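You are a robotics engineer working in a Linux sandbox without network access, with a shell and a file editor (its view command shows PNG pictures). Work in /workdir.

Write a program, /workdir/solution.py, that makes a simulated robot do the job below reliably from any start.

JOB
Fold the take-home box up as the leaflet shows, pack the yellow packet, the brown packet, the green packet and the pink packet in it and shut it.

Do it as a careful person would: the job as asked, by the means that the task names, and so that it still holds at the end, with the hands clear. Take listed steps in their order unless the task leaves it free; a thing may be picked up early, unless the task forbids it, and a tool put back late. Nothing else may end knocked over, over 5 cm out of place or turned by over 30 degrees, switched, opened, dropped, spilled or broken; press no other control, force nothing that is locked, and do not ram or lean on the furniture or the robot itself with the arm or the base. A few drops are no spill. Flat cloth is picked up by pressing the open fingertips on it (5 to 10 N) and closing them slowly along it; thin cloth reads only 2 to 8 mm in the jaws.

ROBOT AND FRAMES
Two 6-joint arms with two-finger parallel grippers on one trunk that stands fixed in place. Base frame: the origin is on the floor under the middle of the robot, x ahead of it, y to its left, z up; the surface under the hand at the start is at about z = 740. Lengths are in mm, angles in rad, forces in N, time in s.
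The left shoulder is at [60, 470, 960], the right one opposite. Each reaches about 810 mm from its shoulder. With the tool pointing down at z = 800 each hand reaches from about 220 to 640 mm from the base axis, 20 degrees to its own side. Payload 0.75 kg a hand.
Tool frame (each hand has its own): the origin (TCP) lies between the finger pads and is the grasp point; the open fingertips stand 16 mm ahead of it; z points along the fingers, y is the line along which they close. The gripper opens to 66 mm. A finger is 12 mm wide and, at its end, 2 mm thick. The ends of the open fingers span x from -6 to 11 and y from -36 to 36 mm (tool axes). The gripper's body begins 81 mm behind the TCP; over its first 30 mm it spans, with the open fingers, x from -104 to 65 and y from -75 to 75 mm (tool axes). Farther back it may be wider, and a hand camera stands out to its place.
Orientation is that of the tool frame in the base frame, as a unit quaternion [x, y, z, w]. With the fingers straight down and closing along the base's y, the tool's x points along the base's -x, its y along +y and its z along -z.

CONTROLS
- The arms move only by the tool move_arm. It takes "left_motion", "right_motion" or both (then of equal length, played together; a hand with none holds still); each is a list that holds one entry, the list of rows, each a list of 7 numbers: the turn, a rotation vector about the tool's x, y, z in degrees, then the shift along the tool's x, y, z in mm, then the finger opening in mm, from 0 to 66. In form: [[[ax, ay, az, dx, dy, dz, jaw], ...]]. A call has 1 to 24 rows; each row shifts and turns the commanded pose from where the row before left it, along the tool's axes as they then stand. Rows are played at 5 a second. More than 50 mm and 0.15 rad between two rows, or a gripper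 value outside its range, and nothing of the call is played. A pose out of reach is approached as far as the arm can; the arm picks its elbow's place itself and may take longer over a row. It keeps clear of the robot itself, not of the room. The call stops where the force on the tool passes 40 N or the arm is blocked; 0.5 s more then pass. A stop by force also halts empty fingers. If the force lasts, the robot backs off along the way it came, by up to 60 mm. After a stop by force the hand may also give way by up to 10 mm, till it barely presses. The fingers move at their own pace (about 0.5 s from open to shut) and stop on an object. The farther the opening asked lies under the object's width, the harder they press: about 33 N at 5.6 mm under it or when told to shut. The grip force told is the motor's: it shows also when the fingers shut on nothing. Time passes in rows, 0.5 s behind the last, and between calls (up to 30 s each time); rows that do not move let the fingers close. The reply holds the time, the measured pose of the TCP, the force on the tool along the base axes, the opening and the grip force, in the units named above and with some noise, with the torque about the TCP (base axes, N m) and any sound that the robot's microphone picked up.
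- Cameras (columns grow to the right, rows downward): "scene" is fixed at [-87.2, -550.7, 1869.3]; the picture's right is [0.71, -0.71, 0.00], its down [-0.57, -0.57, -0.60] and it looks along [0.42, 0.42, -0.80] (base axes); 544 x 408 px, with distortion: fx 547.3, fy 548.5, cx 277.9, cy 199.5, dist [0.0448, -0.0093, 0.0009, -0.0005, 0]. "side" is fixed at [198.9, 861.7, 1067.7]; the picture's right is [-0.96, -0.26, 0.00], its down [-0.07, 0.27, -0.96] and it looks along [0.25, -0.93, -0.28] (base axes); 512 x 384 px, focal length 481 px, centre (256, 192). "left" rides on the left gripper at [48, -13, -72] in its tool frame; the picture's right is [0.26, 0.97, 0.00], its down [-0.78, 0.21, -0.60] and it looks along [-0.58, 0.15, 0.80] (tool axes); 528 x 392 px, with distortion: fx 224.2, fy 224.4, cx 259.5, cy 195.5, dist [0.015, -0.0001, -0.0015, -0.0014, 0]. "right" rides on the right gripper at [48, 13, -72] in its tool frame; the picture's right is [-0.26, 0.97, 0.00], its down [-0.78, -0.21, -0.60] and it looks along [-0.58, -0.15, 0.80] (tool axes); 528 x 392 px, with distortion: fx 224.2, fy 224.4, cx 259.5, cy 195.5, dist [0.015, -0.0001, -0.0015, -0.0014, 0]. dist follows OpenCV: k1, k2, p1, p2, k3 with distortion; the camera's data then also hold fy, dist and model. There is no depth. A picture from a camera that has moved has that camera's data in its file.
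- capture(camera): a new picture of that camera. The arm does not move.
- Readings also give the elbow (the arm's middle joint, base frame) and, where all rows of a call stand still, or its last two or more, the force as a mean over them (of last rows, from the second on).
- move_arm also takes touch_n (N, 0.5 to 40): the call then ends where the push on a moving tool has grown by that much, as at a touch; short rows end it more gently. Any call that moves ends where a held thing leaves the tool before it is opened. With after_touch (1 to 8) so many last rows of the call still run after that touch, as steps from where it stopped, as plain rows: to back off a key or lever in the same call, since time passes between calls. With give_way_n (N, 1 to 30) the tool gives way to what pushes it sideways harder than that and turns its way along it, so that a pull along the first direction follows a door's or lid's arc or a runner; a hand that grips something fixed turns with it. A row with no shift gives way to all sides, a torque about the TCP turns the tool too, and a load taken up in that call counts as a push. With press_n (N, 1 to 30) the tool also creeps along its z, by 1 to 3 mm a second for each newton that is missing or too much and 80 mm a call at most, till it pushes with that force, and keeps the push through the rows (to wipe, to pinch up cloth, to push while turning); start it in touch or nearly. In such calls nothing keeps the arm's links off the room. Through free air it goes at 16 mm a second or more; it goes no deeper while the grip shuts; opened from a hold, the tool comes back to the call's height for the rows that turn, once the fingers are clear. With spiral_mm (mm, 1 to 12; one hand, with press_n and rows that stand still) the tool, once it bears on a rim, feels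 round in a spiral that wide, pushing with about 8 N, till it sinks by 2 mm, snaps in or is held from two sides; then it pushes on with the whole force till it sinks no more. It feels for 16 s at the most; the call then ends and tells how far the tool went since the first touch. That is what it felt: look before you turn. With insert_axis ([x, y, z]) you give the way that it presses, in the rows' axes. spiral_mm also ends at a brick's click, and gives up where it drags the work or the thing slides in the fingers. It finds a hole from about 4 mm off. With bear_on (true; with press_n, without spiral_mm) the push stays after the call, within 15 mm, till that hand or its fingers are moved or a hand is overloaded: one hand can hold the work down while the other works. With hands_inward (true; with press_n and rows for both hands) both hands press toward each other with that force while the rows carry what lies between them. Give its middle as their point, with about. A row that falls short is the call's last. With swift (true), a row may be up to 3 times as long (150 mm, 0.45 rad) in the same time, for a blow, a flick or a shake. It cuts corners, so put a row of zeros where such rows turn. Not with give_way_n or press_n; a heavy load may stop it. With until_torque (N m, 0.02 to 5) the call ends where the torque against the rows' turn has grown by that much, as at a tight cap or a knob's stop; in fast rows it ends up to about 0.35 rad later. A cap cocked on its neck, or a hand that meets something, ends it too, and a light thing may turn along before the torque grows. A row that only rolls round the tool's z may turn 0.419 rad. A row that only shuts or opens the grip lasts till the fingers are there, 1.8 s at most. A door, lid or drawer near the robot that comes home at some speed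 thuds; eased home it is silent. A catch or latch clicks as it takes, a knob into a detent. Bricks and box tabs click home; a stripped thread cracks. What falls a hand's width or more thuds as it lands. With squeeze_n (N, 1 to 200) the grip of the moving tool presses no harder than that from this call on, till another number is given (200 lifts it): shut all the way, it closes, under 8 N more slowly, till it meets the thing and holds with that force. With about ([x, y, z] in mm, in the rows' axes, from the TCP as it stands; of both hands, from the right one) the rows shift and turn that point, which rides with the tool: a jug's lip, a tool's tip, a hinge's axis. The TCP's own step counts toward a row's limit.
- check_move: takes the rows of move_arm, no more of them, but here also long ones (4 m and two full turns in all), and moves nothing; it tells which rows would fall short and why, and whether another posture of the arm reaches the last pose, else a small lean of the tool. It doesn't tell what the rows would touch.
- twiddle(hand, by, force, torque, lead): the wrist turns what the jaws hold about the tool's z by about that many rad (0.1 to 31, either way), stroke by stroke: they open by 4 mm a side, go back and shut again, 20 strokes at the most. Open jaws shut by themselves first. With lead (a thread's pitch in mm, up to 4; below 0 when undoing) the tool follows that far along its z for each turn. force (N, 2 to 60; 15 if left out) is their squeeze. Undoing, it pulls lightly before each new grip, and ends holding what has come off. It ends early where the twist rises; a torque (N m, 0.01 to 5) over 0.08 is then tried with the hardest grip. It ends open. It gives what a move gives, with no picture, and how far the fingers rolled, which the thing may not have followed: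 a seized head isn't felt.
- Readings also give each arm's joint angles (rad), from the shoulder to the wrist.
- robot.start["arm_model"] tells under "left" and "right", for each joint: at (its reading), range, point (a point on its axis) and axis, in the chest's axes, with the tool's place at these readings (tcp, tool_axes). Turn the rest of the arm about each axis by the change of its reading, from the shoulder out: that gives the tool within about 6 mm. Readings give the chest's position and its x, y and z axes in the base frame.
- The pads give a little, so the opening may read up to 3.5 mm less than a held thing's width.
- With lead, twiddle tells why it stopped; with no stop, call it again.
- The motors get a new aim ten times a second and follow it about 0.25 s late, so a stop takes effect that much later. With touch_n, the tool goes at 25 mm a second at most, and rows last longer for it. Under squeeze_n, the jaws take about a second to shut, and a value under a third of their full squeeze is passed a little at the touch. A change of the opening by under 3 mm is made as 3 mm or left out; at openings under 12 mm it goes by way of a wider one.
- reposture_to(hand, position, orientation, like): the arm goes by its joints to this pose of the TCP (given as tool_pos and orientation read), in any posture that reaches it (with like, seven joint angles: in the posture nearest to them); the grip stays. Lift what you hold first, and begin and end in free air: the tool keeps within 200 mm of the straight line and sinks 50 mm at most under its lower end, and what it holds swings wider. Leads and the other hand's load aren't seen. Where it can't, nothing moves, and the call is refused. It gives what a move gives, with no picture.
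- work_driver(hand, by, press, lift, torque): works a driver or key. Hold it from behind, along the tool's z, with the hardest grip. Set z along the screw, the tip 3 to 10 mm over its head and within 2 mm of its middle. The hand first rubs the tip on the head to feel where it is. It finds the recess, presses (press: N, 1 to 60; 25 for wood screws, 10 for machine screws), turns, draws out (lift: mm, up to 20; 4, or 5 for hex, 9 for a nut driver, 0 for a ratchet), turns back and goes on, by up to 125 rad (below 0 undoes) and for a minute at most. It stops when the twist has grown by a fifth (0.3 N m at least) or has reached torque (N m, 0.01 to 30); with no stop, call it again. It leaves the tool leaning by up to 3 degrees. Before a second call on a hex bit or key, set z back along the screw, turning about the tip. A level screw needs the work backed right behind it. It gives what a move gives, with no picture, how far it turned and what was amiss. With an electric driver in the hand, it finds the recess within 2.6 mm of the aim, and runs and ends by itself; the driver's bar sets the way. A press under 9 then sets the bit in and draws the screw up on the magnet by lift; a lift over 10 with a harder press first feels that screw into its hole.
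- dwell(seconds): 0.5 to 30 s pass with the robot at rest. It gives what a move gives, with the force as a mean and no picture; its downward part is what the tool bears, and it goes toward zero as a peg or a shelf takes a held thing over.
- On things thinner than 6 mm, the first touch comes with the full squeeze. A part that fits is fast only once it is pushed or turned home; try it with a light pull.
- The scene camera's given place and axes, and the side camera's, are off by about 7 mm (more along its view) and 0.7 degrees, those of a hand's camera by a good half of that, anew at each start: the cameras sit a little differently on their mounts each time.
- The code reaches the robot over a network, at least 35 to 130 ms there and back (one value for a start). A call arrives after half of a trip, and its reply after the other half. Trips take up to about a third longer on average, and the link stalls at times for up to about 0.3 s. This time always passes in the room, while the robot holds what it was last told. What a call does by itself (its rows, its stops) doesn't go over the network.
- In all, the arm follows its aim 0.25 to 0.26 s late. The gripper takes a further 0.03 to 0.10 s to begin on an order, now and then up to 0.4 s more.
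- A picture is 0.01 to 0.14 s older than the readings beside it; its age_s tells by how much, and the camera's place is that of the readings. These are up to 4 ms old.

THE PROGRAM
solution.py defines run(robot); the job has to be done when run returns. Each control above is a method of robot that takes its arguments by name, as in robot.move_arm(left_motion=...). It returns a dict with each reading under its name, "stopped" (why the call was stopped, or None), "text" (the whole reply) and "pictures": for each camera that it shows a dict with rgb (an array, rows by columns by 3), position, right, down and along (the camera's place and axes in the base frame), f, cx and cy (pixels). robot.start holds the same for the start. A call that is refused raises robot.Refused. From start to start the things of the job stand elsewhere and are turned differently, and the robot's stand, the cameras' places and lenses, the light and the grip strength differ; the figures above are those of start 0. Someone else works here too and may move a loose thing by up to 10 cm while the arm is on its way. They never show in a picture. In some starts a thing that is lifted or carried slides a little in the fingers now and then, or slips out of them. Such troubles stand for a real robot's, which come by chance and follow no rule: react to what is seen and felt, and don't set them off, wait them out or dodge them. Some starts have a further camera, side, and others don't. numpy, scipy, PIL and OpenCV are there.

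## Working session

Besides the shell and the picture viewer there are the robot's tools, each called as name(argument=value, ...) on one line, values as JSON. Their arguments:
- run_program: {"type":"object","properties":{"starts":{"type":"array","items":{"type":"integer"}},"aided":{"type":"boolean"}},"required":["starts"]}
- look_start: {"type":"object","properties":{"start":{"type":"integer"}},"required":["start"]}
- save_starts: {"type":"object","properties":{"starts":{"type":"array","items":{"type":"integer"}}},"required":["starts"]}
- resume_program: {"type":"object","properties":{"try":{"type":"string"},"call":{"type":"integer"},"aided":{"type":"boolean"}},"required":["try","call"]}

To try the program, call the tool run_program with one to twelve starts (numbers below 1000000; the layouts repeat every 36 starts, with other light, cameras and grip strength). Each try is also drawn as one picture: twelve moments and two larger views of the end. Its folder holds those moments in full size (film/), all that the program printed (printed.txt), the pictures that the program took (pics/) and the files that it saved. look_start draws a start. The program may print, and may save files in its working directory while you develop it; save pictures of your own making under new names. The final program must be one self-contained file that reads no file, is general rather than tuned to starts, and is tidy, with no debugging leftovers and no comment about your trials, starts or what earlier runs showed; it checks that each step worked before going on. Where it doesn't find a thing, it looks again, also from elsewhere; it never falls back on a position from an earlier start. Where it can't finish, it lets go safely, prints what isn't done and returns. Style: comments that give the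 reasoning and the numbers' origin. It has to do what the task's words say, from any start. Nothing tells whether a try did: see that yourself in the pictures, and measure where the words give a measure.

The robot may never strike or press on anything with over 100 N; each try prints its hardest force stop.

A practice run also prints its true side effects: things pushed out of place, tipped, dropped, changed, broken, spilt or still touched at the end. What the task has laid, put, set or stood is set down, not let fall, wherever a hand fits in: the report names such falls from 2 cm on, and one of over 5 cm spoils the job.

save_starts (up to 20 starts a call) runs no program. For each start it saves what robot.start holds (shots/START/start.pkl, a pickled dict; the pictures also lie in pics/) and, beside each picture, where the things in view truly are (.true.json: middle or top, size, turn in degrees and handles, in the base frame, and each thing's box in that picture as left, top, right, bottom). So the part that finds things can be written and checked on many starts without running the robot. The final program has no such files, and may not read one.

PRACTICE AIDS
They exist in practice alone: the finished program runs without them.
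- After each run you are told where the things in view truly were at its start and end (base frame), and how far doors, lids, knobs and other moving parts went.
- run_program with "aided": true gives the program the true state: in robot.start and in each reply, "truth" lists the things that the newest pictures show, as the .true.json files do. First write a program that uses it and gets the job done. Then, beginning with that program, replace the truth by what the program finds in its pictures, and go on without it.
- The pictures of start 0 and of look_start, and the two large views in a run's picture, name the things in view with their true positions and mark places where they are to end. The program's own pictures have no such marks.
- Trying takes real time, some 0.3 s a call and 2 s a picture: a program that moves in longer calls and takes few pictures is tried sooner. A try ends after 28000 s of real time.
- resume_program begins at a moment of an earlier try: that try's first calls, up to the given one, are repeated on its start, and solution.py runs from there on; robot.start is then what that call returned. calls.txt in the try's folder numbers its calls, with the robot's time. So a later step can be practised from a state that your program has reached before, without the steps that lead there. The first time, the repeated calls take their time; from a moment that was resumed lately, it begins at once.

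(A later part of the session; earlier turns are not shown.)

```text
truly, parts that move: take-home box left side turns from 90 (shut) to 0 (open) degrees: -0 at the start, -0 to 159.9 on the way, 89.8 at the end; take-home box left front ear turns from 90 (shut) to 0 (open) degrees: -0 at the start, -75.7 to 149.8 on the way, 89.5 at the end; take-home box left back ear turns from 90 (shut) to 0 (open) degrees: 0 at the start, -75.7 to 150.7 on the way, 89.3 at the end; take-home box front wall turns from 90 (shut) to 0 (open) degrees: -0 at the start, -0 to 90.6 on the way, 89.4 at the end; take-home box wall top turns from 90 (shut) to 0 (open) degrees: 0 at the start, 0 to 98.5 on the way, 83.5 at the end; take-home box inner wall turns from 90 (shut) to 0 (open) degrees: 0 at the start, 0 to 109.5 on the way, 95.4 at the end; take-home box back wall turns from 90 (shut) to 0 (open) degrees: -0.1 at the start, -1.2 to 90.6 on the way, 87.2 at the end; take-home box left lid wing turns from 90 (shut) to 0 (open) degrees: 0 at the start, 0 to 161.7 on the way, 91.8 at the end
Trouble when trying to fold the near wing up: stopped in row 2 (left hand): the force on the tool passed its limit at 40 N (the readings are from after the stop); the commanded pose is now the measured one
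The box is folded, packed and shut.

start 7207: the program ran to its end; ended at 1130 s after 646 calls; force stops 0; side effects: none; picture: runs/102_start7207/film.png
truly, at the start (base frame, mm): take-home box middle [417.0, 167.0, 742.0], turned -12.0 degrees; packet middle [335.0, -136.0, 752.0], turned -76.0 degrees; take-home box inside top [418.0, 169.0, 743.0], turned -12.0 degrees; packet middle [462.0, -148.0, 752.0], turned 65.0 degrees; packet middle [558.0, -37.0, 752.0], turned 87.0 degrees; packet middle [603.0, -202.0, 752.0], turned 3.0 degrees; take-home box left side middle [307.0, 191.0, 742.0], turned to -0.0 degrees (shut 90.0, open 0.0); take-home box back wall middle [440.0, 273.0, 742.0], turned to -0.1 degrees (shut 90.0, open 0.0); take-home box front wall middle [395.0, 62.0, 742.0], turned to -0.0 degrees (shut 90.0, open 0.0); take-home box left back ear middle [329.0, 296.0, 742.0], turned to 0.0 degrees (shut 90.0, open 0.0); take-home box left front ear middle [284.0, 83.0, 742.0], turned to -0.0 degrees (shut 90.0, open 0.0); take-home box wall top middle [390.0, 37.0, 742.0], turned to 0.0 degrees (shut 90.0, open 0.0); take-home box right side middle [528.0, 144.0, 742.0], turned to -0.0 degrees (shut 90.0, open 0.0); take-home box inner wall middle [385.0, 13.0, 742.0], turned to 0.0 degrees (shut 90.0, open 0.0); take-home box right back ear middle [550.0, 250.0, 742.0], turned to 0.0 degrees (shut 90.0, open 0.0); take-home box right front ear middle [505.0, 36.0, 742.0], turned to -0.0 degrees (shut 90.0, open 0.0)
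truly, at the end (base frame, mm): take-home box middle [396.0, -79.0, 741.0], turned 2.0 degrees; packet middle [460.0, -70.0, 755.0], turned -87.0 degrees; take-home box inside top [396.0, -78.0, 743.0], turned 2.0 degrees; packet middle [415.0, -72.0, 755.0], turned 92.0 degrees; packet middle [381.0, -76.0, 755.0], turned -88.0 degrees; packet middle [340.0, -75.0, 755.0], turned -89.0 degrees; take-home box wall top middle [400.0, -163.0, 785.0], turned to 83.9 degrees (shut 90.0, open 0.0); take-home box front wall middle [400.0, -166.0, 763.0], turned to 89.3 degrees (shut 90.0, open 0.0); take-home box inner wall middle [399.0, -159.0, 764.0], turned to 95.1 degrees (shut 90.0, open 0.0); take-home box lid flap middle [399.0, -154.0, 761.0], turned to 84.5 degrees (shut 90.0, open 0.0); take-home box right front ear middle [464.0, -160.0, 763.0], turned to 89.5 degrees (shut 90.0, open 0.0); take-home box left front ear middle [335.0, -165.0, 763.0], turned to 89.5 degrees (shut 90.0, open 0.0); take-home box lid middle [396.0, -72.0, 781.0], turned to 95.1 degrees (shut 90.0, open 0.0); take-home box right side middle [488.0, -75.0, 763.0], turned to 89.6 degrees (shut 90.0, open 0.0); take-home box right lid wing middle [482.0, -71.0, 765.0], turned to 91.5 degrees (shut 90.0, open 0.0); take-home box left side middle [304.0, -83.0, 763.0], turned to 89.6 degrees (shut 90.0, open 0.0)
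truly, parts that move: take-home box left side turns from 90 (shut) to 0 (open) degrees: -0 at the start, -0 to 159.2 on the way, 89.6 at the end; take-home box back wall turns from 90 (shut) to 0 (open) degrees: -0.1 at the start, -1.1 to 90.6 on the way, 87.2 at the end; take-home box front wall turns from 90 (shut) to 0 (open) degrees: -0 at the start, -0 to 90.7 on the way, 89.3 at the end; take-home box left back ear turns from 90 (shut) to 0 (open) degrees: 0 at the start, -73.4 to 150.1 on the way, 89.3 at the end; take-home box left front ear turns from 90 (shut) to 0 (open) degrees: -0 at the start, -73.5 to 149.3 on the way, 89.5 at the end; take-home box wall top turns from 90 (shut) to 0 (open) degrees: 0 at the start, 0 to 98.1 on the way, 83.9 at the end; take-home box right side turns from 90 (shut) to 0 (open) degrees: -0 at the start, -0 to 160.6 on the way, 89.6 at the end; take-home box inner wall turns from 90 (shut) to 0 (open) degrees: 0 at the start, 0 to 109.5 on the way, 95.1 at the end
The box is folded, packed and shut.

start 7208: the program ran to its end; ended at 984 s after 579 calls; force stops 0; side effects: none; picture: runs/102_start7208/film.png
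truly, at the start (base frame, mm): take-home box middle [418.0, 69.0, 742.0], turned 12.0 degrees; packet middle [299.0, -254.0, 752.0], turned -105.0 degrees; take-home box inside top [418.0, 70.0, 743.0], turned 12.0 degrees; packet middle [386.0, -222.0, 752.0], turned -79.0 degrees; packet middle [566.0, -208.0, 752.0], turned -90.0 degrees; packet middle [484.0, -195.0, 752.0], turned -105.0 degrees; take-home box left side middle [308.0, 45.0, 742.0], turned to -0.0 degrees (shut 90.0, open 0.0); take-home box left front ear middle [331.0, -63.0, 742.0], turned to -0.0 degrees (shut 90.0, open 0.0); take-home box front wall middle [441.0, -37.0, 742.0], turned to -0.0 degrees (shut 90.0, open 0.0); take-home box wall top middle [447.0, -61.0, 742.0], turned to 0.0 degrees (shut 90.0, open 0.0); take-home box inner wall middle [452.0, -85.0, 742.0], turned to 0.0 degrees (shut 90.0, open 0.0); take-home box left back ear middle [285.0, 150.0, 742.0], turned to 0.0 degrees (shut 90.0, open 0.0); take-home box back wall middle [396.0, 175.0, 742.0], turned to -0.1 degrees (shut 90.0, open 0.0); take-home box right side middle [529.0, 93.0, 742.0], turned to -0.0 degrees (shut 90.0, open 0.0); take-home box right front ear middle [552.0, -15.0, 742.0], turned to -0.0 degrees (shut 90.0, open 0.0); take-home box right back ear middle [506.0, 198.0, 742.0], turned to 0.0 degrees (shut 90.0, open 0.0)
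truly, at the end (base frame, mm): take-home box middle [384.0, -82.0, 741.0], turned -1.0 degrees; packet middle [447.0, -80.0, 755.0], turned -93.0 degrees; take-home box inside top [384.0, -80.0, 743.0], turned -1.0 degrees; packet middle [405.0, -79.0, 755.0], turned -92.0 degrees; packet middle [372.0, -83.0, 755.0], turned -92.0 degrees; packet middle [329.0, -76.0, 755.0], turned -92.0 degrees; take-home box wall top middle [383.0, -166.0, 785.0], turned to 87.9 degrees (shut 90.0, open 0.0); take-home box front wall middle [383.0, -169.0, 763.0], turned to 89.3 degrees (shut 90.0, open 0.0); take-home box inner wall middle [383.0, -162.0, 764.0], turned to 91.2 degrees (shut 90.0, open 0.0); take-home box right front ear middle [447.0, -167.0, 763.0], turned to 89.6 degrees (shut 90.0, open 0.0); take-home box lid flap middle [383.0, -157.0, 761.0], turned to 84.4 degrees (shut 90.0, open 0.0); take-home box left front ear middle [318.0, -164.0, 763.0], turned to 89.5 degrees (shut 90.0, open 0.0); take-home box lid middle [384.0, -75.0, 781.0], turned to 95.1 degrees (shut 90.0, open 0.0); take-home box right side middle [476.0, -84.0, 763.0], turned to 90.5 degrees (shut 90.0, open 0.0); take-home box right lid wing middle [471.0, -79.0, 765.0], turned to 89.9 degrees (shut 90.0, open 0.0); take-home box left side middle [293.0, -80.0, 763.0], turned to 90.2 degrees (shut 90.0, open 0.0)
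truly, parts that move: take-home box left side turns from 90 (shut) to 0 (open) degrees: -0 at the start, -0 to 159.2 on the way, 90.2 at the end; take-home box left front ear turns from 90 (shut) to 0 (open) degrees: -0 at the start, -73.3 to 148.8 on the way, 89.5 at the end; take-home box front wall turns from 90 (shut) to 0 (open) degrees: -0 at the start, -0 to 90.7 on the way, 89.3 at the end; take-home box wall top turns from 90 (shut) to 0 (open) degrees: 0 at the start, 0 to 98.4 on the way, 87.9 at the end; take-home box inner wall turns from 90 (shut) to 0 (open) degrees: 0 at the start, 0 to 109.3 on the way, 91.2 at the end; take-home box left back ear turns from 90 (shut) to 0 (open) degrees: 0 at the start, -73.3 to 150.3 on the way, 89.4 at the end; take-home box back wall turns from 90 (shut) to 0 (open) degrees: -0.1 at the start, -1.2 to 90.6 on the way, 87.2 at the end; take-home box right side turns from 90 (shut) to 0 (open) degrees: -0 at the start, -0 to 160.9 on the way, 90.5 at the end
The box is folded, packed and shut.

start 7209: the program ran to its end; ended at 1097 s after 621 calls; force stops 0; side effects: none; picture: runs/102_start7209/film.png
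truly, at the start (base frame, mm): take-home box middle [374.0, 64.0, 741.0], turned 9.0 degrees; packet middle [311.0, -146.0, 754.0], turned -93.0 degrees; take-home box inside top [374.0, 65.0, 743.0], turned 9.0 degrees; packet middle [568.0, -7.0, 752.0], turned -79.0 degrees; packet middle [409.0, -226.0, 752.0], turned -79.0 degrees; packet middle [551.0, -269.0, 752.0], turned -17.0 degrees; take-home box left side middle [263.0, 45.0, 741.0], turned to 0.0 degrees (shut 90.0, open 0.0); take-home box inner wall middle [400.0, -92.0, 741.0], turned to 0.0 degrees (shut 90.0, open 0.0); take-home box left front ear middle [281.0, -64.0, 741.0], turned to -0.0 degrees (shut 90.0, open 0.0); take-home box wall top middle [396.0, -68.0, 741.0], turned to 0.0 degrees (shut 90.0, open 0.0); take-home box left back ear middle [246.0, 151.0, 741.0], turned to 0.0 degrees (shut 90.0, open 0.0); take-home box front wall middle [392.0, -43.0, 741.0], turned to -0.0 degrees (shut 90.0, open 0.0); take-home box back wall middle [357.0, 171.0, 741.0], turned to 0.0 degrees (shut 90.0, open 0.0); take-home box right side middle [486.0, 82.0, 741.0], turned to -0.0 degrees (shut 90.0, open 0.0); take-home box right front ear middle [504.0, -27.0, 741.0], turned to -0.0 degrees (shut 90.0, open 0.0); take-home box left lid wing middle [237.0, 258.0, 741.0], turned to 0.0 degrees (shut 90.0, open 0.0)
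truly, at the end (base frame, mm): take-home box middle [391.0, -74.0, 741.0], turned 1.0 degrees; packet middle [450.0, -72.0, 755.0], turned -90.0 degrees; take-home box inside top [391.0, -73.0, 743.0], turned 1.0 degrees; packet middle [412.0, -68.0, 755.0], turned -89.0 degrees; packet middle [372.0, -71.0, 755.0], turned -90.0 degrees; packet middle [399.0, -112.0, 789.0], turned -73.0 degrees; take-home box lid flap middle [388.0, 155.0, 903.0], turned to 56.8 degrees (shut 90.0, open 0.0); take-home box wall top middle [392.0, -158.0, 785.0], turned to 89.4 degrees (shut 90.0, open 0.0); take-home box front wall middle [392.0, -161.0, 763.0], turned to 89.3 degrees (shut 90.0, open 0.0); take-home box inner wall middle [392.0, -154.0, 763.0], turned to 89.6 degrees (shut 90.0, open 0.0); take-home box right front ear middle [456.0, -157.0, 763.0], turned to 89.5 degrees (shut 90.0, open 0.0); take-home box left front ear middle [328.0, -158.0, 763.0], turned to 89.5 degrees (shut 90.0, open 0.0); take-home box lid middle [389.0, 102.0, 828.0], turned to 6.0 degrees (shut 90.0, open 0.0); take-home box left lid wing middle [302.0, 91.0, 841.0], turned to 91.1 degrees (shut 90.0, open 0.0); take-home box right side middle [482.0, -73.0, 763.0], turned to 90.2 degrees (shut 90.0, open 0.0); take-home box right lid wing middle [474.0, 93.0, 841.0], turned to 94.8 degrees (shut 90.0, open 0.0)
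truly, parts that move: take-home box left side turns from 90 (shut) to 0 (open) degrees: 0 at the start, 0 to 157.7 on the way, 90.1 at the end; take-home box inner wall turns from 90 (shut) to 0 (open) degrees: 0 at the start, 0 to 108.8 on the way, 89.6 at the end; take-home box left front ear turns from 90 (shut) to 0 (open) degrees: -0 at the start, -68.6 to 149.4 on the way, 89.5 at the end; take-home box wall top turns from 90 (shut) to 0 (open) degrees: 0 at the start, 0 to 98.4 on the way, 89.4 at the end; take-home box left back ear turns from 90 (shut) to 0 (open) degrees: 0 at the start, -68.5 to 150.6 on the way, 85.9 at the end; take-home box front wall turns from 90 (shut) to 0 (open) degrees: -0 at the start, -0 to 91 on the way, 89.3 at the end; take-home box back wall turns from 90 (shut) to 0 (open) degrees: 0 at the start, -0.7 to 90.6 on the way, 39.9 at the end; take-home box right side turns from 90 (shut) to 0 (open) degrees: -0 at the start, -0 to 161.1 on the way, 90.2 at the end
Trouble when trying to pack the pink packet: stopped in row 16 (right hand): the held thing left the tool; the commanded pose is now the measured one
Giving up: the brown packet wasn't found. Not done: pack the brown packet, pack the pink packet, shut the box.

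start 7210: the program ran to its end; ended at 1104 s after 633 calls; force stops 0; side effects: none; picture: runs/102_start7210/film.png
truly, at the start (base frame, mm): take-home box middle [476.0, 151.0, 741.0], turned 2.0 degrees; packet middle [381.0, -138.0, 752.0], turned -49.0 degrees; take-home box inside top [476.0, 152.0, 743.0], turned 2.0 degrees; packet middle [709.0, -204.0, 752.0], turned -95.0 degrees; packet middle [573.0, -124.0, 752.0], turned -12.0 degrees; packet middle [599.0, -241.0, 752.0], turned 79.0 degrees; take-home box left side middle [363.0, 146.0, 741.0], turned to 0.0 degrees (shut 90.0, open 0.0); take-home box left front ear middle [368.0, 36.0, 741.0], turned to -0.0 degrees (shut 90.0, open 0.0); take-home box left back ear middle [358.0, 253.0, 741.0], turned to 0.0 degrees (shut 90.0, open 0.0); take-home box front wall middle [480.0, 42.0, 741.0], turned to -0.0 degrees (shut 90.0, open 0.0); take-home box back wall middle [471.0, 259.0, 741.0], turned to -0.0 degrees (shut 90.0, open 0.0); take-home box wall top middle [481.0, 18.0, 741.0], turned to -0.0 degrees (shut 90.0, open 0.0); take-home box inner wall middle [482.0, -7.0, 741.0], turned to 0.0 degrees (shut 90.0, open 0.0); take-home box left lid wing middle [363.0, 360.0, 741.0], turned to 0.0 degrees (shut 90.0, open 0.0); take-home box right side middle [589.0, 155.0, 741.0], turned to 0.0 degrees (shut 90.0, open 0.0); take-home box lid middle [467.0, 362.0, 741.0], turned to 0.0 degrees (shut 90.0, open 0.0)
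truly, at the end (base frame, mm): take-home box middle [377.0, -86.0, 741.0], turned -1.0 degrees; packet middle [434.0, -80.0, 755.0], turned 88.0 degrees; take-home box inside top [377.0, -84.0, 743.0], turned -1.0 degrees; packet middle [401.0, -77.0, 755.0], turned -91.0 degrees; packet middle [362.0, -82.0, 755.0], turned 88.0 degrees; packet middle [320.0, -85.0, 755.0], turned 89.0 degrees; take-home box wall top middle [375.0, -170.0, 785.0], turned to 85.8 degrees (shut 90.0, open 0.0); take-home box front wall middle [375.0, -173.0, 763.0], turned to 89.3 degrees (shut 90.0, open 0.0); take-home box right front ear middle [439.0, -171.0, 763.0], turned to 89.5 degrees (shut 90.0, open 0.0); take-home box inner wall middle [375.0, -166.0, 764.0], turned to 93.3 degrees (shut 90.0, open 0.0); take-home box lid flap middle [375.0, -161.0, 761.0], turned to 84.3 degrees (shut 90.0, open 0.0); take-home box left front ear middle [311.0, -168.0, 763.0], turned to 89.5 degrees (shut 90.0, open 0.0); take-home box lid middle [377.0, -79.0, 781.0], turned to 95.1 degrees (shut 90.0, open 0.0); take-home box right side middle [468.0, -88.0, 763.0], turned to 90.2 degrees (shut 90.0, open 0.0); take-home box right lid wing middle [463.0, -83.0, 765.0], turned to 92.7 degrees (shut 90.0, open 0.0); take-home box left side middle [285.0, -84.0, 763.0], turned to 89.6 degrees (shut 90.0, open 0.0)
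truly, parts that move: take-home box left side turns from 90 (shut) to 0 (open) degrees: 0 at the start, -0.2 to 156.2 on the way, 89.6 at the end; take-home box left front ear turns from 90 (shut) to 0 (open) degrees: -0 at the start, -63.9 to 149.8 on the way, 89.5 at the end; take-home box left back ear turns from 90 (shut) to 0 (open) degrees: 0 at the start, -63.9 to 150.1 on the way, 89.5 at the end; take-home box front wall turns from 90 (shut) to 0 (open) degrees: -0 at the start, -0 to 90.6 on the way, 89.3 at the end; take-home box back wall turns from 90 (shut) to 0 (open) degrees: -0 at the start, -0.5 to 90.6 on the way, 87.2 at the end; take-home box wall top turns from 90 (shut) to 0 (open) degrees: -0 at the start, -0 to 98.5 on the way, 85.8 at the end; take-home box inner wall turns from 90 (shut) to 0 (open) degrees: 0 at the start, 0 to 109.2 on the way, 93.3 at the end; take-home box left lid wing turns from 90 (shut) to 0 (open) degrees: 0 at the start, -2.7 to 162.2 on the way, 90 at the end
The box is folded, packed and shut.

start 7212: the program ran to its end; ended at 1041 s after 618 calls; force stops 0; side effects: none; picture: runs/102_start7212/film.png
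truly, at the start (base frame, mm): take-home box middle [405.0, 101.0, 742.0], turned -4.0 degrees; packet middle [300.0, -185.0, 752.0], turned -100.0 degrees; take-home box inside top [405.0, 103.0, 743.0], turned -4.0 degrees; packet middle [456.0, -198.0, 752.0], turned 90.0 degrees; packet middle [550.0, -82.0, 752.0], turned 70.0 degrees; packet middle [643.0, -242.0, 752.0], turned -49.0 degrees; take-home box inner wall middle [395.0, -56.0, 742.0], turned to 0.0 degrees (shut 90.0, open 0.0); take-home box wall top middle [397.0, -32.0, 742.0], turned to 0.0 degrees (shut 90.0, open 0.0); take-home box left side middle [292.0, 108.0, 742.0], turned to -0.0 degrees (shut 90.0, open 0.0); take-home box left front ear middle [285.0, -2.0, 742.0], turned to -0.0 degrees (shut 90.0, open 0.0); take-home box right front ear middle [511.0, -16.0, 742.0], turned to -0.0 degrees (shut 90.0, open 0.0); take-home box front wall middle [398.0, -7.0, 742.0], turned to -0.0 degrees (shut 90.0, open 0.0); take-home box left back ear middle [299.0, 216.0, 742.0], turned to 0.0 degrees (shut 90.0, open 0.0); take-home box back wall middle [412.0, 209.0, 742.0], turned to -0.1 degrees (shut 90.0, open 0.0); take-home box right side middle [518.0, 94.0, 742.0], turned to -0.0 degrees (shut 90.0, open 0.0); take-home box left lid wing middle [315.0, 321.0, 741.0], turned to 0.0 degrees (shut 90.0, open 0.0)
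truly, at the end (base frame, mm): take-home box middle [384.0, -85.0, 741.0], turned 1.0 degrees; packet middle [445.0, -76.0, 755.0], turned -82.0 degrees; take-home box inside top [384.0, -83.0, 743.0], turned 1.0 degrees; packet middle [404.0, -79.0, 755.0], turned 90.0 degrees; packet middle [371.0, -79.0, 755.0], turned 88.0 degrees; packet middle [329.0, -72.0, 755.0], turned -91.0 degrees; take-home box wall top middle [385.0, -168.0, 785.0], turned to 90.1 degrees (shut 90.0, open 0.0); take-home box front wall middle [385.0, -172.0, 763.0], turned to 89.3 degrees (shut 90.0, open 0.0); take-home box inner wall middle [385.0, -165.0, 763.0], turned to 89.0 degrees (shut 90.0, open 0.0); take-home box right front ear middle [449.0, -168.0, 763.0], turned to 89.5 degrees (shut 90.0, open 0.0); take-home box lid flap middle [385.0, -160.0, 761.0], turned to 84.3 degrees (shut 90.0, open 0.0); take-home box left front ear middle [320.0, -169.0, 763.0], turned to 89.5 degrees (shut 90.0, open 0.0); take-home box lid middle [384.0, -78.0, 781.0], turned to 95.1 degrees (shut 90.0, open 0.0); take-home box right side middle [475.0, -84.0, 763.0], turned to 90.3 degrees (shut 90.0, open 0.0); take-home box right lid wing middle [470.0, -79.0, 765.0], turned to 92.0 degrees (shut 90.0, open 0.0); take-home box left side middle [292.0, -86.0, 763.0], turned to 89.6 degrees (shut 90.0, open 0.0)
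truly, parts that move: take-home box inner wall turns from 90 (shut) to 0 (open) degrees: 0 at the start, 0 to 109.1 on the way, 89 at the end; take-home box wall top turns from 90 (shut) to 0 (open) degrees: 0 at the start, 0 to 98.1 on the way, 90.1 at the end; take-home box left side turns from 90 (shut) to 0 (open) degrees: -0 at the start, -0 to 158.4 on the way, 89.6 at the end; take-home box left front ear turns from 90 (shut) to 0 (open) degrees: -0 at the start, -71 to 149.9 on the way, 89.5 at the end; take-home box right front ear turns from 90 (shut) to 0 (open) degrees: -0 at the start, -78.8 to 148.6 on the way, 89.5 at the end; take-home box front wall turns from 90 (shut) to 0 (open) degrees: -0 at the start, -0.1 to 90.7 on the way, 89.3 at the end; take-home box left back ear turns from 90 (shut) to 0 (open) degrees: 0 at the start, -70.9 to 150.7 on the way, 89.3 at the end; take-home box back wall turns from 90 (shut) to 0 (open) degrees: -0.1 at the start, -1.1 to 90.6 on the way, 87.2 at the end
The box is folded, packed and shut.

start 7227: the program ran to its end; ended at 1117 s after 641 calls; force stops 0; side effects: none; picture: runs/102_start7227/film.png
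truly, at the start (base frame, mm): take-home box middle [489.0, 206.0, 741.0], turned 20.0 degrees; packet middle [340.0, -56.0, 752.0], turned -127.0 degrees; take-home box inside top [489.0, 207.0, 743.0], turned 20.0 degrees; packet middle [432.0, -177.0, 752.0], turned -83.0 degrees; packet middle [520.0, -98.0, 752.0], turned -85.0 degrees; packet middle [641.0, -99.0, 752.0], turned -164.0 degrees; take-home box left side middle [383.0, 167.0, 741.0], turned to 0.0 degrees (shut 90.0, open 0.0); take-home box left front ear middle [422.0, 63.0, 741.0], turned to -0.0 degrees (shut 90.0, open 0.0); take-home box left back ear middle [346.0, 268.0, 741.0], turned to 0.0 degrees (shut 90.0, open 0.0); take-home box front wall middle [527.0, 104.0, 741.0], turned to -0.0 degrees (shut 90.0, open 0.0); take-home box wall top middle [536.0, 81.0, 741.0], turned to -0.0 degrees (shut 90.0, open 0.0); take-home box inner wall middle [544.0, 58.0, 741.0], turned to 0.0 degrees (shut 90.0, open 0.0); take-home box back wall middle [452.0, 307.0, 741.0], turned to -0.0 degrees (shut 90.0, open 0.0); take-home box left lid wing middle [318.0, 371.0, 741.0], turned to 0.0 degrees (shut 90.0, open 0.0); take-home box right side middle [596.0, 245.0, 741.0], turned to 0.0 degrees (shut 90.0, open 0.0); take-home box lid middle [416.0, 404.0, 741.0], turned to 0.0 degrees (shut 90.0, open 0.0)
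truly, at the end (base frame, mm): take-home box middle [394.0, -82.0, 741.0], turned 1.0 degrees; packet middle [459.0, -73.0, 755.0], turned 91.0 degrees; take-home box inside top [394.0, -80.0, 743.0], turned 1.0 degrees; packet middle [418.0, -70.0, 755.0], turned -90.0 degrees; packet middle [379.0, -77.0, 755.0], turned 92.0 degrees; packet middle [337.0, -81.0, 755.0], turned -89.0 degrees; take-home box wall top middle [396.0, -165.0, 785.0], turned to 90.4 degrees (shut 90.0, open 0.0); take-home box front wall middle [396.0, -168.0, 763.0], turned to 89.3 degrees (shut 90.0, open 0.0); take-home box inner wall middle [396.0, -161.0, 763.0], turned to 88.7 degrees (shut 90.0, open 0.0); take-home box right front ear middle [460.0, -164.0, 763.0], turned to 89.5 degrees (shut 90.0, open 0.0); take-home box lid flap middle [396.0, -157.0, 761.0], turned to 84.4 degrees (shut 90.0, open 0.0); take-home box left front ear middle [331.0, -166.0, 763.0], turned to 89.5 degrees (shut 90.0, open 0.0); take-home box lid middle [394.0, -74.0, 781.0], turned to 95.1 degrees (shut 90.0, open 0.0); take-home box right side middle [486.0, -80.0, 763.0], turned to 90.0 degrees (shut 90.0, open 0.0); take-home box right lid wing middle [481.0, -75.0, 765.0], turned to 90.3 degrees (shut 90.0, open 0.0); take-home box left side middle [303.0, -83.0, 763.0], turned to 89.6 degrees (shut 90.0, open 0.0)
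truly, parts that move: take-home box left side turns from 90 (shut) to 0 (open) degrees: 0 at the start, 0 to 159.5 on the way, 89.6 at the end; take-home box left front ear turns from 90 (shut) to 0 (open) degrees: -0 at the start, -74.4 to 150.5 on the way, 89.5 at the end; take-home box left back ear turns from 90 (shut) to 0 (open) degrees: 0 at the start, -74.3 to 150.4 on the way, 89.4 at the end; take-home box front wall turns from 90 (shut) to 0 (open) degrees: -0 at the start, -0.1 to 90.6 on the way, 89.3 at the end; take-home box wall top turns from 90 (shut) to 0 (open) degrees: -0 at the start, -0 to 98.3 on the way, 90.4 at the end; take-home box inner wall turns from 90 (shut) to 0 (open) degrees: 0 at the start, 0 to 109.5 on the way, 88.7 at the end; take-home box back wall turns from 90 (shut) to 0 (open) degrees: -0 at the start, -1.1 to 90.6 on the way, 87.2 at the end; take-home box left lid wing turns from 90 (shut) to 0 (open) degrees: 0 at the start, 0 to 159.4 on the way, 88.6 at the end
The box is folded, packed and shut.

start 7228: the program ran to its end; ended at 1102 s after 638 calls; force stops 0; side effects: none; picture: runs/102_start7228/film.png
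truly, at the start (base frame, mm): take-home box middle [422.0, 109.0, 741.0], turned 16.0 degrees; packet middle [342.0, -274.0, 752.0], turned -63.0 degrees; take-home box inside top [422.0, 111.0, 743.0], turned 16.0 degrees; packet middle [443.0, -288.0, 752.0], turned -92.0 degrees; packet middle [520.0, -201.0, 752.0], turned -77.0 degrees; packet middle [680.0, -226.0, 752.0], turned 30.0 degrees; take-home box left side middle [313.0, 79.0, 741.0], turned to 0.0 degrees (shut 90.0, open 0.0); take-home box left back ear middle [285.0, 182.0, 741.0], turned to 0.0 degrees (shut 90.0, open 0.0); take-home box left front ear middle [344.0, -28.0, 741.0], turned to -0.0 degrees (shut 90.0, open 0.0); take-home box inner wall middle [465.0, -42.0, 741.0], turned to 0.0 degrees (shut 90.0, open 0.0); take-home box front wall middle [452.0, 5.0, 741.0], turned to -0.0 degrees (shut 90.0, open 0.0); take-home box back wall middle [393.0, 213.0, 741.0], turned to -0.0 degrees (shut 90.0, open 0.0); take-home box wall top middle [459.0, -19.0, 741.0], turned to -0.0 degrees (shut 90.0, open 0.0); take-home box left lid wing middle [265.0, 287.0, 741.0], turned to 0.0 degrees (shut 90.0, open 0.0); take-home box lid middle [365.0, 313.0, 741.0], turned to 0.0 degrees (shut 90.0, open 0.0); take-home box right side middle [531.0, 140.0, 741.0], turned to 0.0 degrees (shut 90.0, open 0.0)
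truly, at the end (base frame, mm): take-home box middle [397.0, -86.0, 741.0], turned -1.0 degrees; packet middle [454.0, -87.0, 755.0], turned -92.0 degrees; take-home box inside top [397.0, -84.0, 743.0], turned -1.0 degrees; packet middle [420.0, -81.0, 755.0], turned -91.0 degrees; packet middle [388.0, -84.0, 755.0], turned -91.0 degrees; packet middle [343.0, -85.0, 755.0], turned -92.0 degrees; take-home box wall top middle [396.0, -169.0, 785.0], turned to 89.3 degrees (shut 90.0, open 0.0); take-home box front wall middle [396.0, -172.0, 763.0], turned to 89.3 degrees (shut 90.0, open 0.0); take-home box inner wall middle [396.0, -165.0, 763.0], turned to 89.8 degrees (shut 90.0, open 0.0); take-home box right front ear middle [460.0, -170.0, 763.0], turned to 89.5 degrees (shut 90.0, open 0.0); take-home box lid flap middle [396.0, -161.0, 761.0], turned to 84.4 degrees (shut 90.0, open 0.0); take-home box left front ear middle [331.0, -168.0, 763.0], turned to 89.5 degrees (shut 90.0, open 0.0); take-home box lid middle [397.0, -78.0, 781.0], turned to 95.1 degrees (shut 90.0, open 0.0); take-home box right side middle [488.0, -87.0, 763.0], turned to 89.7 degrees (shut 90.0, open 0.0); take-home box right lid wing middle [483.0, -82.0, 765.0], turned to 92.3 degrees (shut 90.0, open 0.0); take-home box left side middle [305.0, -84.0, 763.0], turned to 89.6 degrees (shut 90.0, open 0.0)
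truly, parts that move: take-home box left side turns from 90 (shut) to 0 (open) degrees: 0 at the start, 0 to 158.6 on the way, 89.6 at the end; take-home box left back ear turns from 90 (shut) to 0 (open) degrees: 0 at the start, -71.5 to 151.2 on the way, 89.3 at the end; take-home box left front ear turns from 90 (shut) to 0 (open) degrees: -0 at the start, -71.5 to 149.7 on the way, 89.5 at the end; take-home box inner wall turns from 90 (shut) to 0 (open) degrees: 0 at the start, 0 to 110.4 on the way, 89.8 at the end; take-home box front wall turns from 90 (shut) to 0 (open) degrees: -0 at the start, -0.1 to 90.6 on the way, 89.3 at the end; take-home box back wall turns from 90 (shut) to 0 (open) degrees: -0 at the start, -0.8 to 90.6 on the way, 87.2 at the end; take-home box wall top turns from 90 (shut) to 0 (open) degrees: -0 at the start, -0 to 98 on the way, 89.3 at the end; take-home box left lid wing turns from 90 (shut) to 0 (open) degrees: 0 at the start, 0 to 158.7 on the way, 89.3 at the end
The box is folded, packed and shut.

start 7229: the program ran to its end; ended at 1129 s after 651 calls; force stops 0; side effects: none; picture: runs/102_start7229/film.png
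truly, at the start (base frame, mm): take-home box middle [417.0, 67.0, 741.0], turned -11.0 degrees; packet middle [335.0, -285.0, 752.0], turned -65.0 degrees; take-home box inside top [417.0, 69.0, 743.0], turned -11.0 degrees; packet middle [706.0, -198.0, 752.0], turned 88.0 degrees; packet middle [497.0, -137.0, 752.0], turned -179.0 degrees; packet middle [547.0, -226.0, 752.0], turned -144.0 degrees; take-home box left side middle [305.0, 89.0, 741.0], turned to 0.0 degrees (shut 90.0, open 0.0); take-home box left back ear middle [327.0, 194.0, 741.0], turned to 0.0 degrees (shut 90.0, open 0.0); take-home box left front ear middle [284.0, -19.0, 741.0], turned to -0.0 degrees (shut 90.0, open 0.0); take-home box front wall middle [396.0, -39.0, 741.0], turned to -0.0 degrees (shut 90.0, open 0.0); take-home box back wall middle [437.0, 173.0, 741.0], turned to 0.0 degrees (shut 90.0, open 0.0); take-home box wall top middle [391.0, -64.0, 741.0], turned to 0.0 degrees (shut 90.0, open 0.0); take-home box inner wall middle [386.0, -88.0, 741.0], turned to 0.0 degrees (shut 90.0, open 0.0); take-home box right side middle [528.0, 45.0, 741.0], turned to 0.0 degrees (shut 90.0, open 0.0); take-home box left lid wing middle [356.0, 297.0, 741.0], turned to 0.0 degrees (shut 90.0, open 0.0); take-home box right back ear middle [548.0, 151.0, 741.0], turned to 0.0 degrees (shut 90.0, open 0.0)
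truly, at the end (base frame, mm): take-home box middle [402.0, -80.0, 741.0], turned 3.0 degrees; packet middle [466.0, -70.0, 755.0], turned -86.0 degrees; take-home box inside top [402.0, -78.0, 743.0], turned 3.0 degrees; packet middle [426.0, -72.0, 755.0], turned 100.0 degrees; packet middle [385.0, -76.0, 755.0], turned 92.0 degrees; packet middle [344.0, -80.0, 755.0], turned -88.0 degrees; take-home box wall top middle [406.0, -163.0, 785.0], turned to 86.6 degrees (shut 90.0, open 0.0); take-home box front wall middle [406.0, -167.0, 763.0], turned to 89.3 degrees (shut 90.0, open 0.0); take-home box inner wall middle [406.0, -160.0, 764.0], turned to 92.4 degrees (shut 90.0, open 0.0); take-home box lid flap middle [406.0, -155.0, 761.0], turned to 84.4 degrees (shut 90.0, open 0.0); take-home box right front ear middle [470.0, -160.0, 763.0], turned to 89.5 degrees (shut 90.0, open 0.0); take-home box left front ear middle [342.0, -166.0, 763.0], turned to 89.5 degrees (shut 90.0, open 0.0); take-home box lid middle [402.0, -73.0, 781.0], turned to 95.1 degrees (shut 90.0, open 0.0); take-home box right side middle [494.0, -76.0, 763.0], turned to 90.3 degrees (shut 90.0, open 0.0); take-home box right lid wing middle [488.0, -71.0, 765.0], turned to 94.9 degrees (shut 90.0, open 0.0); take-home box left side middle [311.0, -84.0, 763.0], turned to 89.8 degrees (shut 90.0, open 0.0)
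truly, parts that move: take-home box left side turns from 90 (shut) to 0 (open) degrees: 0 at the start, 0 to 159.8 on the way, 89.8 at the end; take-home box left back ear turns from 90 (shut) to 0 (open) degrees: 0 at the start, -75.5 to 150.6 on the way, 89.3 at the end; take-home box left front ear turns from 90 (shut) to 0 (open) degrees: -0 at the start, -75.5 to 149.3 on the way, 89.5 at the end; take-home box front wall turns from 90 (shut) to 0 (open) degrees: -0 at the start, -0 to 90.6 on the way, 89.3 at the end; take-home box back wall turns from 90 (shut) to 0 (open) degrees: 0 at the start, -0.6 to 90.6 on the way, 87.2 at the end; take-home box wall top turns from 90 (shut) to 0 (open) degrees: 0 at the start, 0 to 97.9 on the way, 86.6 at the end; take-home box inner wall turns from 90 (shut) to 0 (open) degrees: 0 at the start, -0.1 to 109.4 on the way, 92.4 at the end; take-home box right side turns from 90 (shut) to 0 (open) degrees: 0 at the start, 0 to 160.5 on the way, 90.3 at the end
Trouble when trying to pack the brown packet: stopped in row 4 (right hand): the held thing left the tool; the commanded pose is now the measured one
Trouble when trying to pack the brown packet: the brown packet is not in the hand
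Trouble when trying to pack the brown packet: stopped in row 5 (right hand): the held thing left the tool; the commanded pose is now the measured one
The box is folded, packed and shut.

start 7230: the program ran to its end; ended at 1175 s after 698 calls; force stops 0; side effects: none; picture: runs/102_start7230/film.png
truly, at the start (base frame, mm): take-home box middle [422.0, 157.0, 741.0], turned 19.0 degrees; packet middle [336.0, -171.0, 752.0], turned -131.0 degrees; take-home box inside top [422.0, 159.0, 743.0], turned 19.0 degrees; packet middle [423.0, -124.0, 752.0], turned -90.0 degrees; packet middle [494.0, -119.0, 752.0], turned -100.0 degrees; packet middle [667.0, -120.0, 752.0], turned 46.0 degrees; take-home box left front ear middle [351.0, 17.0, 741.0], turned to -0.0 degrees (shut 90.0, open 0.0); take-home box left side middle [315.0, 121.0, 741.0], turned to 0.0 degrees (shut 90.0, open 0.0); take-home box left back ear middle [281.0, 223.0, 741.0], turned to 0.0 degrees (shut 90.0, open 0.0); take-home box inner wall middle [473.0, 8.0, 741.0], turned to 0.0 degrees (shut 90.0, open 0.0); take-home box back wall middle [387.0, 260.0, 741.0], turned to -0.0 degrees (shut 90.0, open 0.0); take-home box wall top middle [465.0, 31.0, 741.0], turned to -0.0 degrees (shut 90.0, open 0.0); take-home box front wall middle [457.0, 55.0, 741.0], turned to -0.0 degrees (shut 90.0, open 0.0); take-home box left lid wing middle [255.0, 327.0, 741.0], turned to 0.0 degrees (shut 90.0, open 0.0); take-home box lid middle [354.0, 358.0, 741.0], turned to 0.0 degrees (shut 90.0, open 0.0); take-home box right side middle [529.0, 194.0, 741.0], turned to 0.0 degrees (shut 90.0, open 0.0)
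truly, at the end (base frame, mm): take-home box middle [392.0, -79.0, 741.0], turned -1.0 degrees; packet middle [454.0, -78.0, 755.0], turned -90.0 degrees; take-home box inside top [393.0, -78.0, 743.0], turned -1.0 degrees; packet middle [415.0, -71.0, 755.0], turned 90.0 degrees; packet middle [384.0, -73.0, 755.0], turned 90.0 degrees; packet middle [337.0, -70.0, 755.0], turned 89.0 degrees; take-home box wall top middle [391.0, -163.0, 785.0], turned to 85.9 degrees (shut 90.0, open 0.0); take-home box front wall middle [391.0, -166.0, 763.0], turned to 89.3 degrees (shut 90.0, open 0.0); take-home box inner wall middle [391.0, -159.0, 764.0], turned to 93.1 degrees (shut 90.0, open 0.0); take-home box right front ear middle [455.0, -164.0, 763.0], turned to 89.5 degrees (shut 90.0, open 0.0); take-home box lid flap middle [391.0, -155.0, 761.0], turned to 84.4 degrees (shut 90.0, open 0.0); take-home box left front ear middle [326.0, -161.0, 763.0], turned to 89.5 degrees (shut 90.0, open 0.0); take-home box lid middle [393.0, -72.0, 781.0], turned to 95.1 degrees (shut 90.0, open 0.0); take-home box right side middle [484.0, -81.0, 763.0], turned to 89.7 degrees (shut 90.0, open 0.0); take-home box right lid wing middle [479.0, -76.0, 765.0], turned to 92.0 degrees (shut 90.0, open 0.0); take-home box left side middle [301.0, -78.0, 763.0], turned to 89.6 degrees (shut 90.0, open 0.0)
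truly, parts that move: take-home box left front ear turns from 90 (shut) to 0 (open) degrees: -0 at the start, -73.5 to 149.5 on the way, 89.5 at the end; take-home box left side turns from 90 (shut) to 0 (open) degrees: 0 at the start, 0 to 159.2 on the way, 89.6 at the end; take-home box left back ear turns from 90 (shut) to 0 (open) degrees: 0 at the start, -73.5 to 150.4 on the way, 89.5 at the end; take-home box inner wall turns from 90 (shut) to 0 (open) degrees: 0 at the start, 0 to 109.9 on the way, 93.1 at the end; take-home box back wall turns from 90 (shut) to 0 (open) degrees: -0 at the start, -1.1 to 90.6 on the way, 87.2 at the end; take-home box wall top turns from 90 (shut) to 0 (open) degrees: -0 at the start, -0 to 98.3 on the way, 85.9 at the end; take-home box front wall turns from 90 (shut) to 0 (open) degrees: -0 at the start, -0.1 to 90.6 on the way, 89.3 at the end; take-home box left lid wing turns from 90 (shut) to 0 (open) degrees: 0 at the start, 0 to 161 on the way, 91 at the end
The box is folded, packed and shut.
```

```bash
cd /workdir && tail -75 runs/102_start7209/calls.txt | cut -c1-130 | awk '{printf "%s | ", $0} NR%3==0{print ""}' | cut -c1-260; ls runs/102_start7209/pics/*.png | tail -40 | xargs -n1 basename | tr '\n' ' '
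```

```text
547 989.1 s capture | 548 991.2 s move_arm | 549 991.4 s capture | 
550 993.9 s move_arm | 551 995.3 s move_arm | 552 998.9 s move_arm | 
553 1000.4 s move_arm | 554 1003.9 s move_arm | 555 1004.1 s capture | 
556 1004.2 s capture | 557 1004.5 s capture | 558 1004.9 s capture | 
559 1006.2 s move_arm | 560 1007.9 s move_arm | 561 1009.5 s move_arm | 
562 1011.0 s move_arm | 563 1016.5 s move_arm | 564 1018.2 s move_arm | 
565 1018.3 s capture | 566 1018.5 s capture | 567 1018.6 s capture | 
568 1024.7 s move_arm | 569 1028.1 s move_arm | 570 1028.2 s capture | 
571 1030.3 s move_arm | 572 1030.4 s capture | 573 1032.8 s move_arm | 
574 1034.2 s move_arm | 575 1037.7 s move_arm | 576 1039.1 s move_arm | 
577 1043.6 s move_arm | 578 1044.9 s move_arm | 579 1046.2 s move_arm | 
580 1047.4 s move_arm | 581 1053.5 s move_arm | 582 1055.3 s move_arm | 
583 1055.5 s capture | 584 1055.6 s capture | 585 1055.8 s capture | 
586 1058.1 s move_arm | 587 1060.4 s move_arm | 588 1060.5 s capture | 
589 1060.7 s capture | 590 1060.8 s capture | 591 1063.5 s move_arm | 
592 1063.7 s capture | 593 1063.8 s capture | 594 1064.1 s capture | 
595 1067.0 s move_arm | 596 1067.2 s capture | 597 1067.4 s capture | 
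598 1067.5 s capture | 599 1070.0 s move_arm | 600 1070.2 s capture | 
601 1070.3 s capture | 602 1070.5 s capture | 603 1072.8 s move_arm | 
604 1073.0 s capture | 605 1073.1 s capture | 606 1073.3 s capture | 
607 1077.7 s move_arm | 608 1077.8 s capture | 609 1078.0 s capture | 
610 1078.1 s capture | 611 1083.5 s move_arm | 612 1083.6 s capture | 
613 1083.7 s capture | 614 1083.9 s capture | 615 1089.2 s move_arm | 
616 1089.4 s capture | 617 1089.6 s capture | 618 1089.7 s capture | 
619 1091.2 s move_arm | 620 1092.5 s move_arm | 621 1096.8 s move_arm | 
578_right.png 579_scene.png 581_right.png 583_right.png 589_left.png 590_right.png 591_scene.png 592_right.png 599_left.png 600_right.png 601_scene.png 604_right.png 606_right.png 617_left.png 618_right.png 619_scene.png 622_left.png 623_right.png 624_scene.png 626_left.png 627_right.png 628_scene.png 630_left.png 631_right.png 632_scene.png 634_right.png 635_left.png 636_scene.png 638_right.png 639_left.png 640_scene.png 642_right.png 643_left.png 644_scene.png 646_right.png 647_left.png 648_scene.png 650_right.png 651_left.png 652_scene.png 
```

```bash
cd /workdir && sed -n '/def seek_packet/,/def drag/p' src/9a_table.py; sed -n '/def spot_packets/,/def look/p' src/9a_table.py;  sed -n '/def travel/,/def seek_packet/p' src/9a_table.py
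```

```text
    def seek_packet(self, colour):
        """Look for a packet all over the table."""
        self.packets.pop(colour, None)
        self.stand_by(self.left, self.right)
        for aim in (None, viewing(leaning(20, -90), 450, -300, 370), viewing(across(0, 15), 560, -150, 370),
                    viewing(leaning(30, -130), 540, -20, 340), viewing(across(0, 0), 330, -200, 370)):
            if aim:
                self.fly({self.right: aim}, ROOM)
            self.spot_packets(self.capture('right', 'left', 'scene'))
            if colour in self.packets:
                return
        raise GiveUp(f"the {colour} packet wasn't found")

    def pick(self, arm, colour, choose):
        """Pick a packet up. choose(pose) plans that: it gives the grasp and the aims for taking
        and for putting, or None. Returns the aim for putting, if there was such a plan."""
        self.picker = arm
        # The packet is looked at from nearer and nearer, since it may be moved meanwhile.
        backs = [70, 0]
        for _ in range(7):
            plan = choose(self.packets[colour])
            if not plan:
                return None
            self.grasp, take, put = plan
            if not backs:
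                break
            if arm is self.left:
                self.stand_by(self.right)
            self.rise(arm, 63 if norm((take.tip - arm.aim.tip)[:2]) < 60 else 110)
            self.travel(take._replace(tip=take.tip + UP * 50 - take.axes[:, 2] * backs[0], jaw=OPEN))
            views = self.capture(arm.name)
            pose, share = find_packet(colour, views, self.packets[colour])
            off = apart(pose, self.packets[colour])
            self.spot_packets(views, 0)     # the fingers have to pass between it and its neighbours
            if share < (0.2 if off < 15 else 0.4):
                self.seek_packet(colour)
                backs = [70, 0]
            else:
                self.packets[colour] = pose
                backs = backs[1:] if off < 15 else [70, 0]
        else:
            raise Trouble(f"the {colour} packet doesn't keep still")
        self.travel(take._replace(tip=take.tip + UP * 30))
        self.play({arm: arm.line(arm.aim, take, 12)})
        # 5 N hold the 16 g packet safely and stay under what dents or cracks food.
        self.grip(arm, 0, still=5, squeeze_n=5)
        self.carrying, self.taken = colour, take._replace(jaw=0.0)
        self.check_grip()
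        return put._replace(jaw=0.0)

    def bring(self, put):
        """Carry the packet to above an aim: over other packets and, once it stands, the tray."""
        height = 74 if self.box['front wall'] > 5 else 48
        self.rise(self.picker, height)
        self.check_grip()
        self.travel(put._replace(tip=vec(*put.tip[:2], TABLE + height)))
        self.check_grip()

    def set_down(self, put):
        """Lower the packet, allowing for how far it has slid along between the fingers."""
        arm, colour = self.picker, self.carrying
        view, = self.capture(arm.name)
        slip, share = fit_outline(lambda x: self.load(*arm.pose(), x), NONE, vec(4, 3, 6),
                                  [Outline(view, packet_votes(view, colour))])
        along = put.axes @ leaning(self.grasp.lean, 0)[0]
        lowest = put._replace(tip=put.tip + UP - along * slip[0] * (share[0] > 0.5))
        self.play({arm: arm.line(arm.aim, lowest._replace(tip=lowest.tip + UP * 30), 20)}, learn=True)
        self.play({arm: arm.line(arm.aim, lowest, 8)})
        self.check_grip()
        self.let_go()
        self.packets[colour] = vec(*(put.tip - along * self.grasp.offset)[:2], heading(along))

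    def has_packet(self):
        return self.carrying and self.picker.width > 18     # rolled on its side, it is 24 mm wide

    def check_grip(self):
        if not self.has_packet():
            raise Trouble(f'the {self.carrying} packet is not in the hand')

    def let_go(self):
        """Open just enough to free the packet, as its neighbours may lie close, and lift the hand."""
        arm = self.picker
        self.grip(arm, arm.width + 7, still=3, squeeze_n=200)
        self.carrying = None
        self.rise(arm, 80 if arm is self.right else ABOVE_LID)

    def park(self, arm, colours, shapes, needed):
        """Move one of these packets to a place outside the given shapes from which it can be
        packed; as long as needed(pose) says so, since someone else may move it first. False if
        this arm has no way to."""
        def choose(pose):
            obstacles = self.obstacles(colour)
            takes = ways_to_take(arm, pose, obstacles) if colour not in colours or needed(pose) else []
            for place, (grasp, take) in itertools.product(places, takes):
                put = way_to_put(arm, grasp, take, place, obstacles)
                if put:
                    return grasp, take, put
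            return None

        if not any(ways_to_take(arm, self.packets[c], self.obstacles(*COLOURS)) for c in colours):
            return False
        # On a tight table it may take another order, or another packet has to make room first.
        # Failing that, any one that can be moved is.
        orders = [colours[k:] + colours[:k] for k in range(len(colours))]
        orders += [[c, *colours] for c in self.packets if c not in colours] + [[c] for c in colours]
        for order in orders:
            colour = order[0]
            places = parking_places(shapes, [self.packets[c] for c in order],
                                    [pose for c, pose in self.packets.items() if c not in order],
                                    self.table, self.leaflet, arm.pivot[0])
            if choose(self.packets[colour]):
                break
        else:
            return False
        self.stand_by(self.left)
        put = self.pick(arm, colour, choose)
        if put:
            self.bring(put)
            self.set_down(put)
        return True

    def clear_away(self, colours, shapes, needed):
        if not any(self.park(arm, colours, shapes, needed) for arm in (self.right, self.left)):
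            raise Trouble(f'no way to move the {colours[0]} packet aside')

    def drag(self, goal):
    def spot_packets(self, views, least=20):
        """Note the packets that are seen anew, or clearly seen to lie at least so far off."""
        for colour in COLOURS:
            if colour not in self.packed and colour != self.carrying:
                known = self.packets.get(colour)
                pose, share = find_packet(colour, views, known)
                if share > 0.4 if known is None else share > 0.6 and apart(pose, known) > least:
                    self.packets[colour] = pose

    def look(self):
    def travel(self, goal):
        """Take the picking hand to an aim in the room. If things stand between, the right hand
        goes round by the hub, and the left one, which comes from behind the lid, over the top."""
        arm, obstacles = self.picker, self.obstacles(self.carrying)
        tall = obstacles[obstacles[:, 2] > min(arm.aim.tip[2], goal.tip[2]) - 18]

        def gap(aim):
            swept = np.linalg.norm((tall - aim.tip)[:, :2], axis=1).min() - 70 if self.carrying else 99
            return min(hand_gap(aim, obstacles), swept)

        def lifted(aim):
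            # A turning hand tilts the packet, whose low end has to keep its height all the same.
            dip = aim.tip[2] - self.load(aim.tip, aim.axes)[:, 2].min() - GRASP_HEIGHT - 1
            return aim._replace(tip=aim.tip + UP * max(dip, 0))

        def lead(path, **options):
            self.play({arm: list(map(lifted, path)) if self.carrying else path}, **options)

        path = arm.swing(goal)
        if min(map(gap, path)) < min(15, gap(arm.aim) - 2, gap(goal) - 2):
            level = max(arm.aim.tip[2], goal.tip[2])
            first, second = (vec(*HUB, level) if arm is self.right else vec(*aim.tip[:2], max(level, TABLE + ABOVE_LID))
                             for aim in (arm.aim, goal))
            lead(arm.line(arm.aim, arm.aim._replace(tip=first), 40), still=0)
            lead(arm.swing(goal._replace(tip=second)), still=0)
            path = arm.line(arm.aim, goal, 40)
        lead(path, learn=True)

    def load(self, tip, axes, slip=NONE):
        """The carried packet's corners, after it has slid along, up and pitched in the fingers."""
        level = axes @ leaning(self.grasp.lean, 0).T
        middle = vec(slip[0] - self.grasp.offset, 0, slip[1] + PACKET_MIDDLE - GRASP_HEIGHT)
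        return (PACKET @ turn(V, slip[2]).T + middle) @ level.T + tip

    def seek_packet(self, colour):
```

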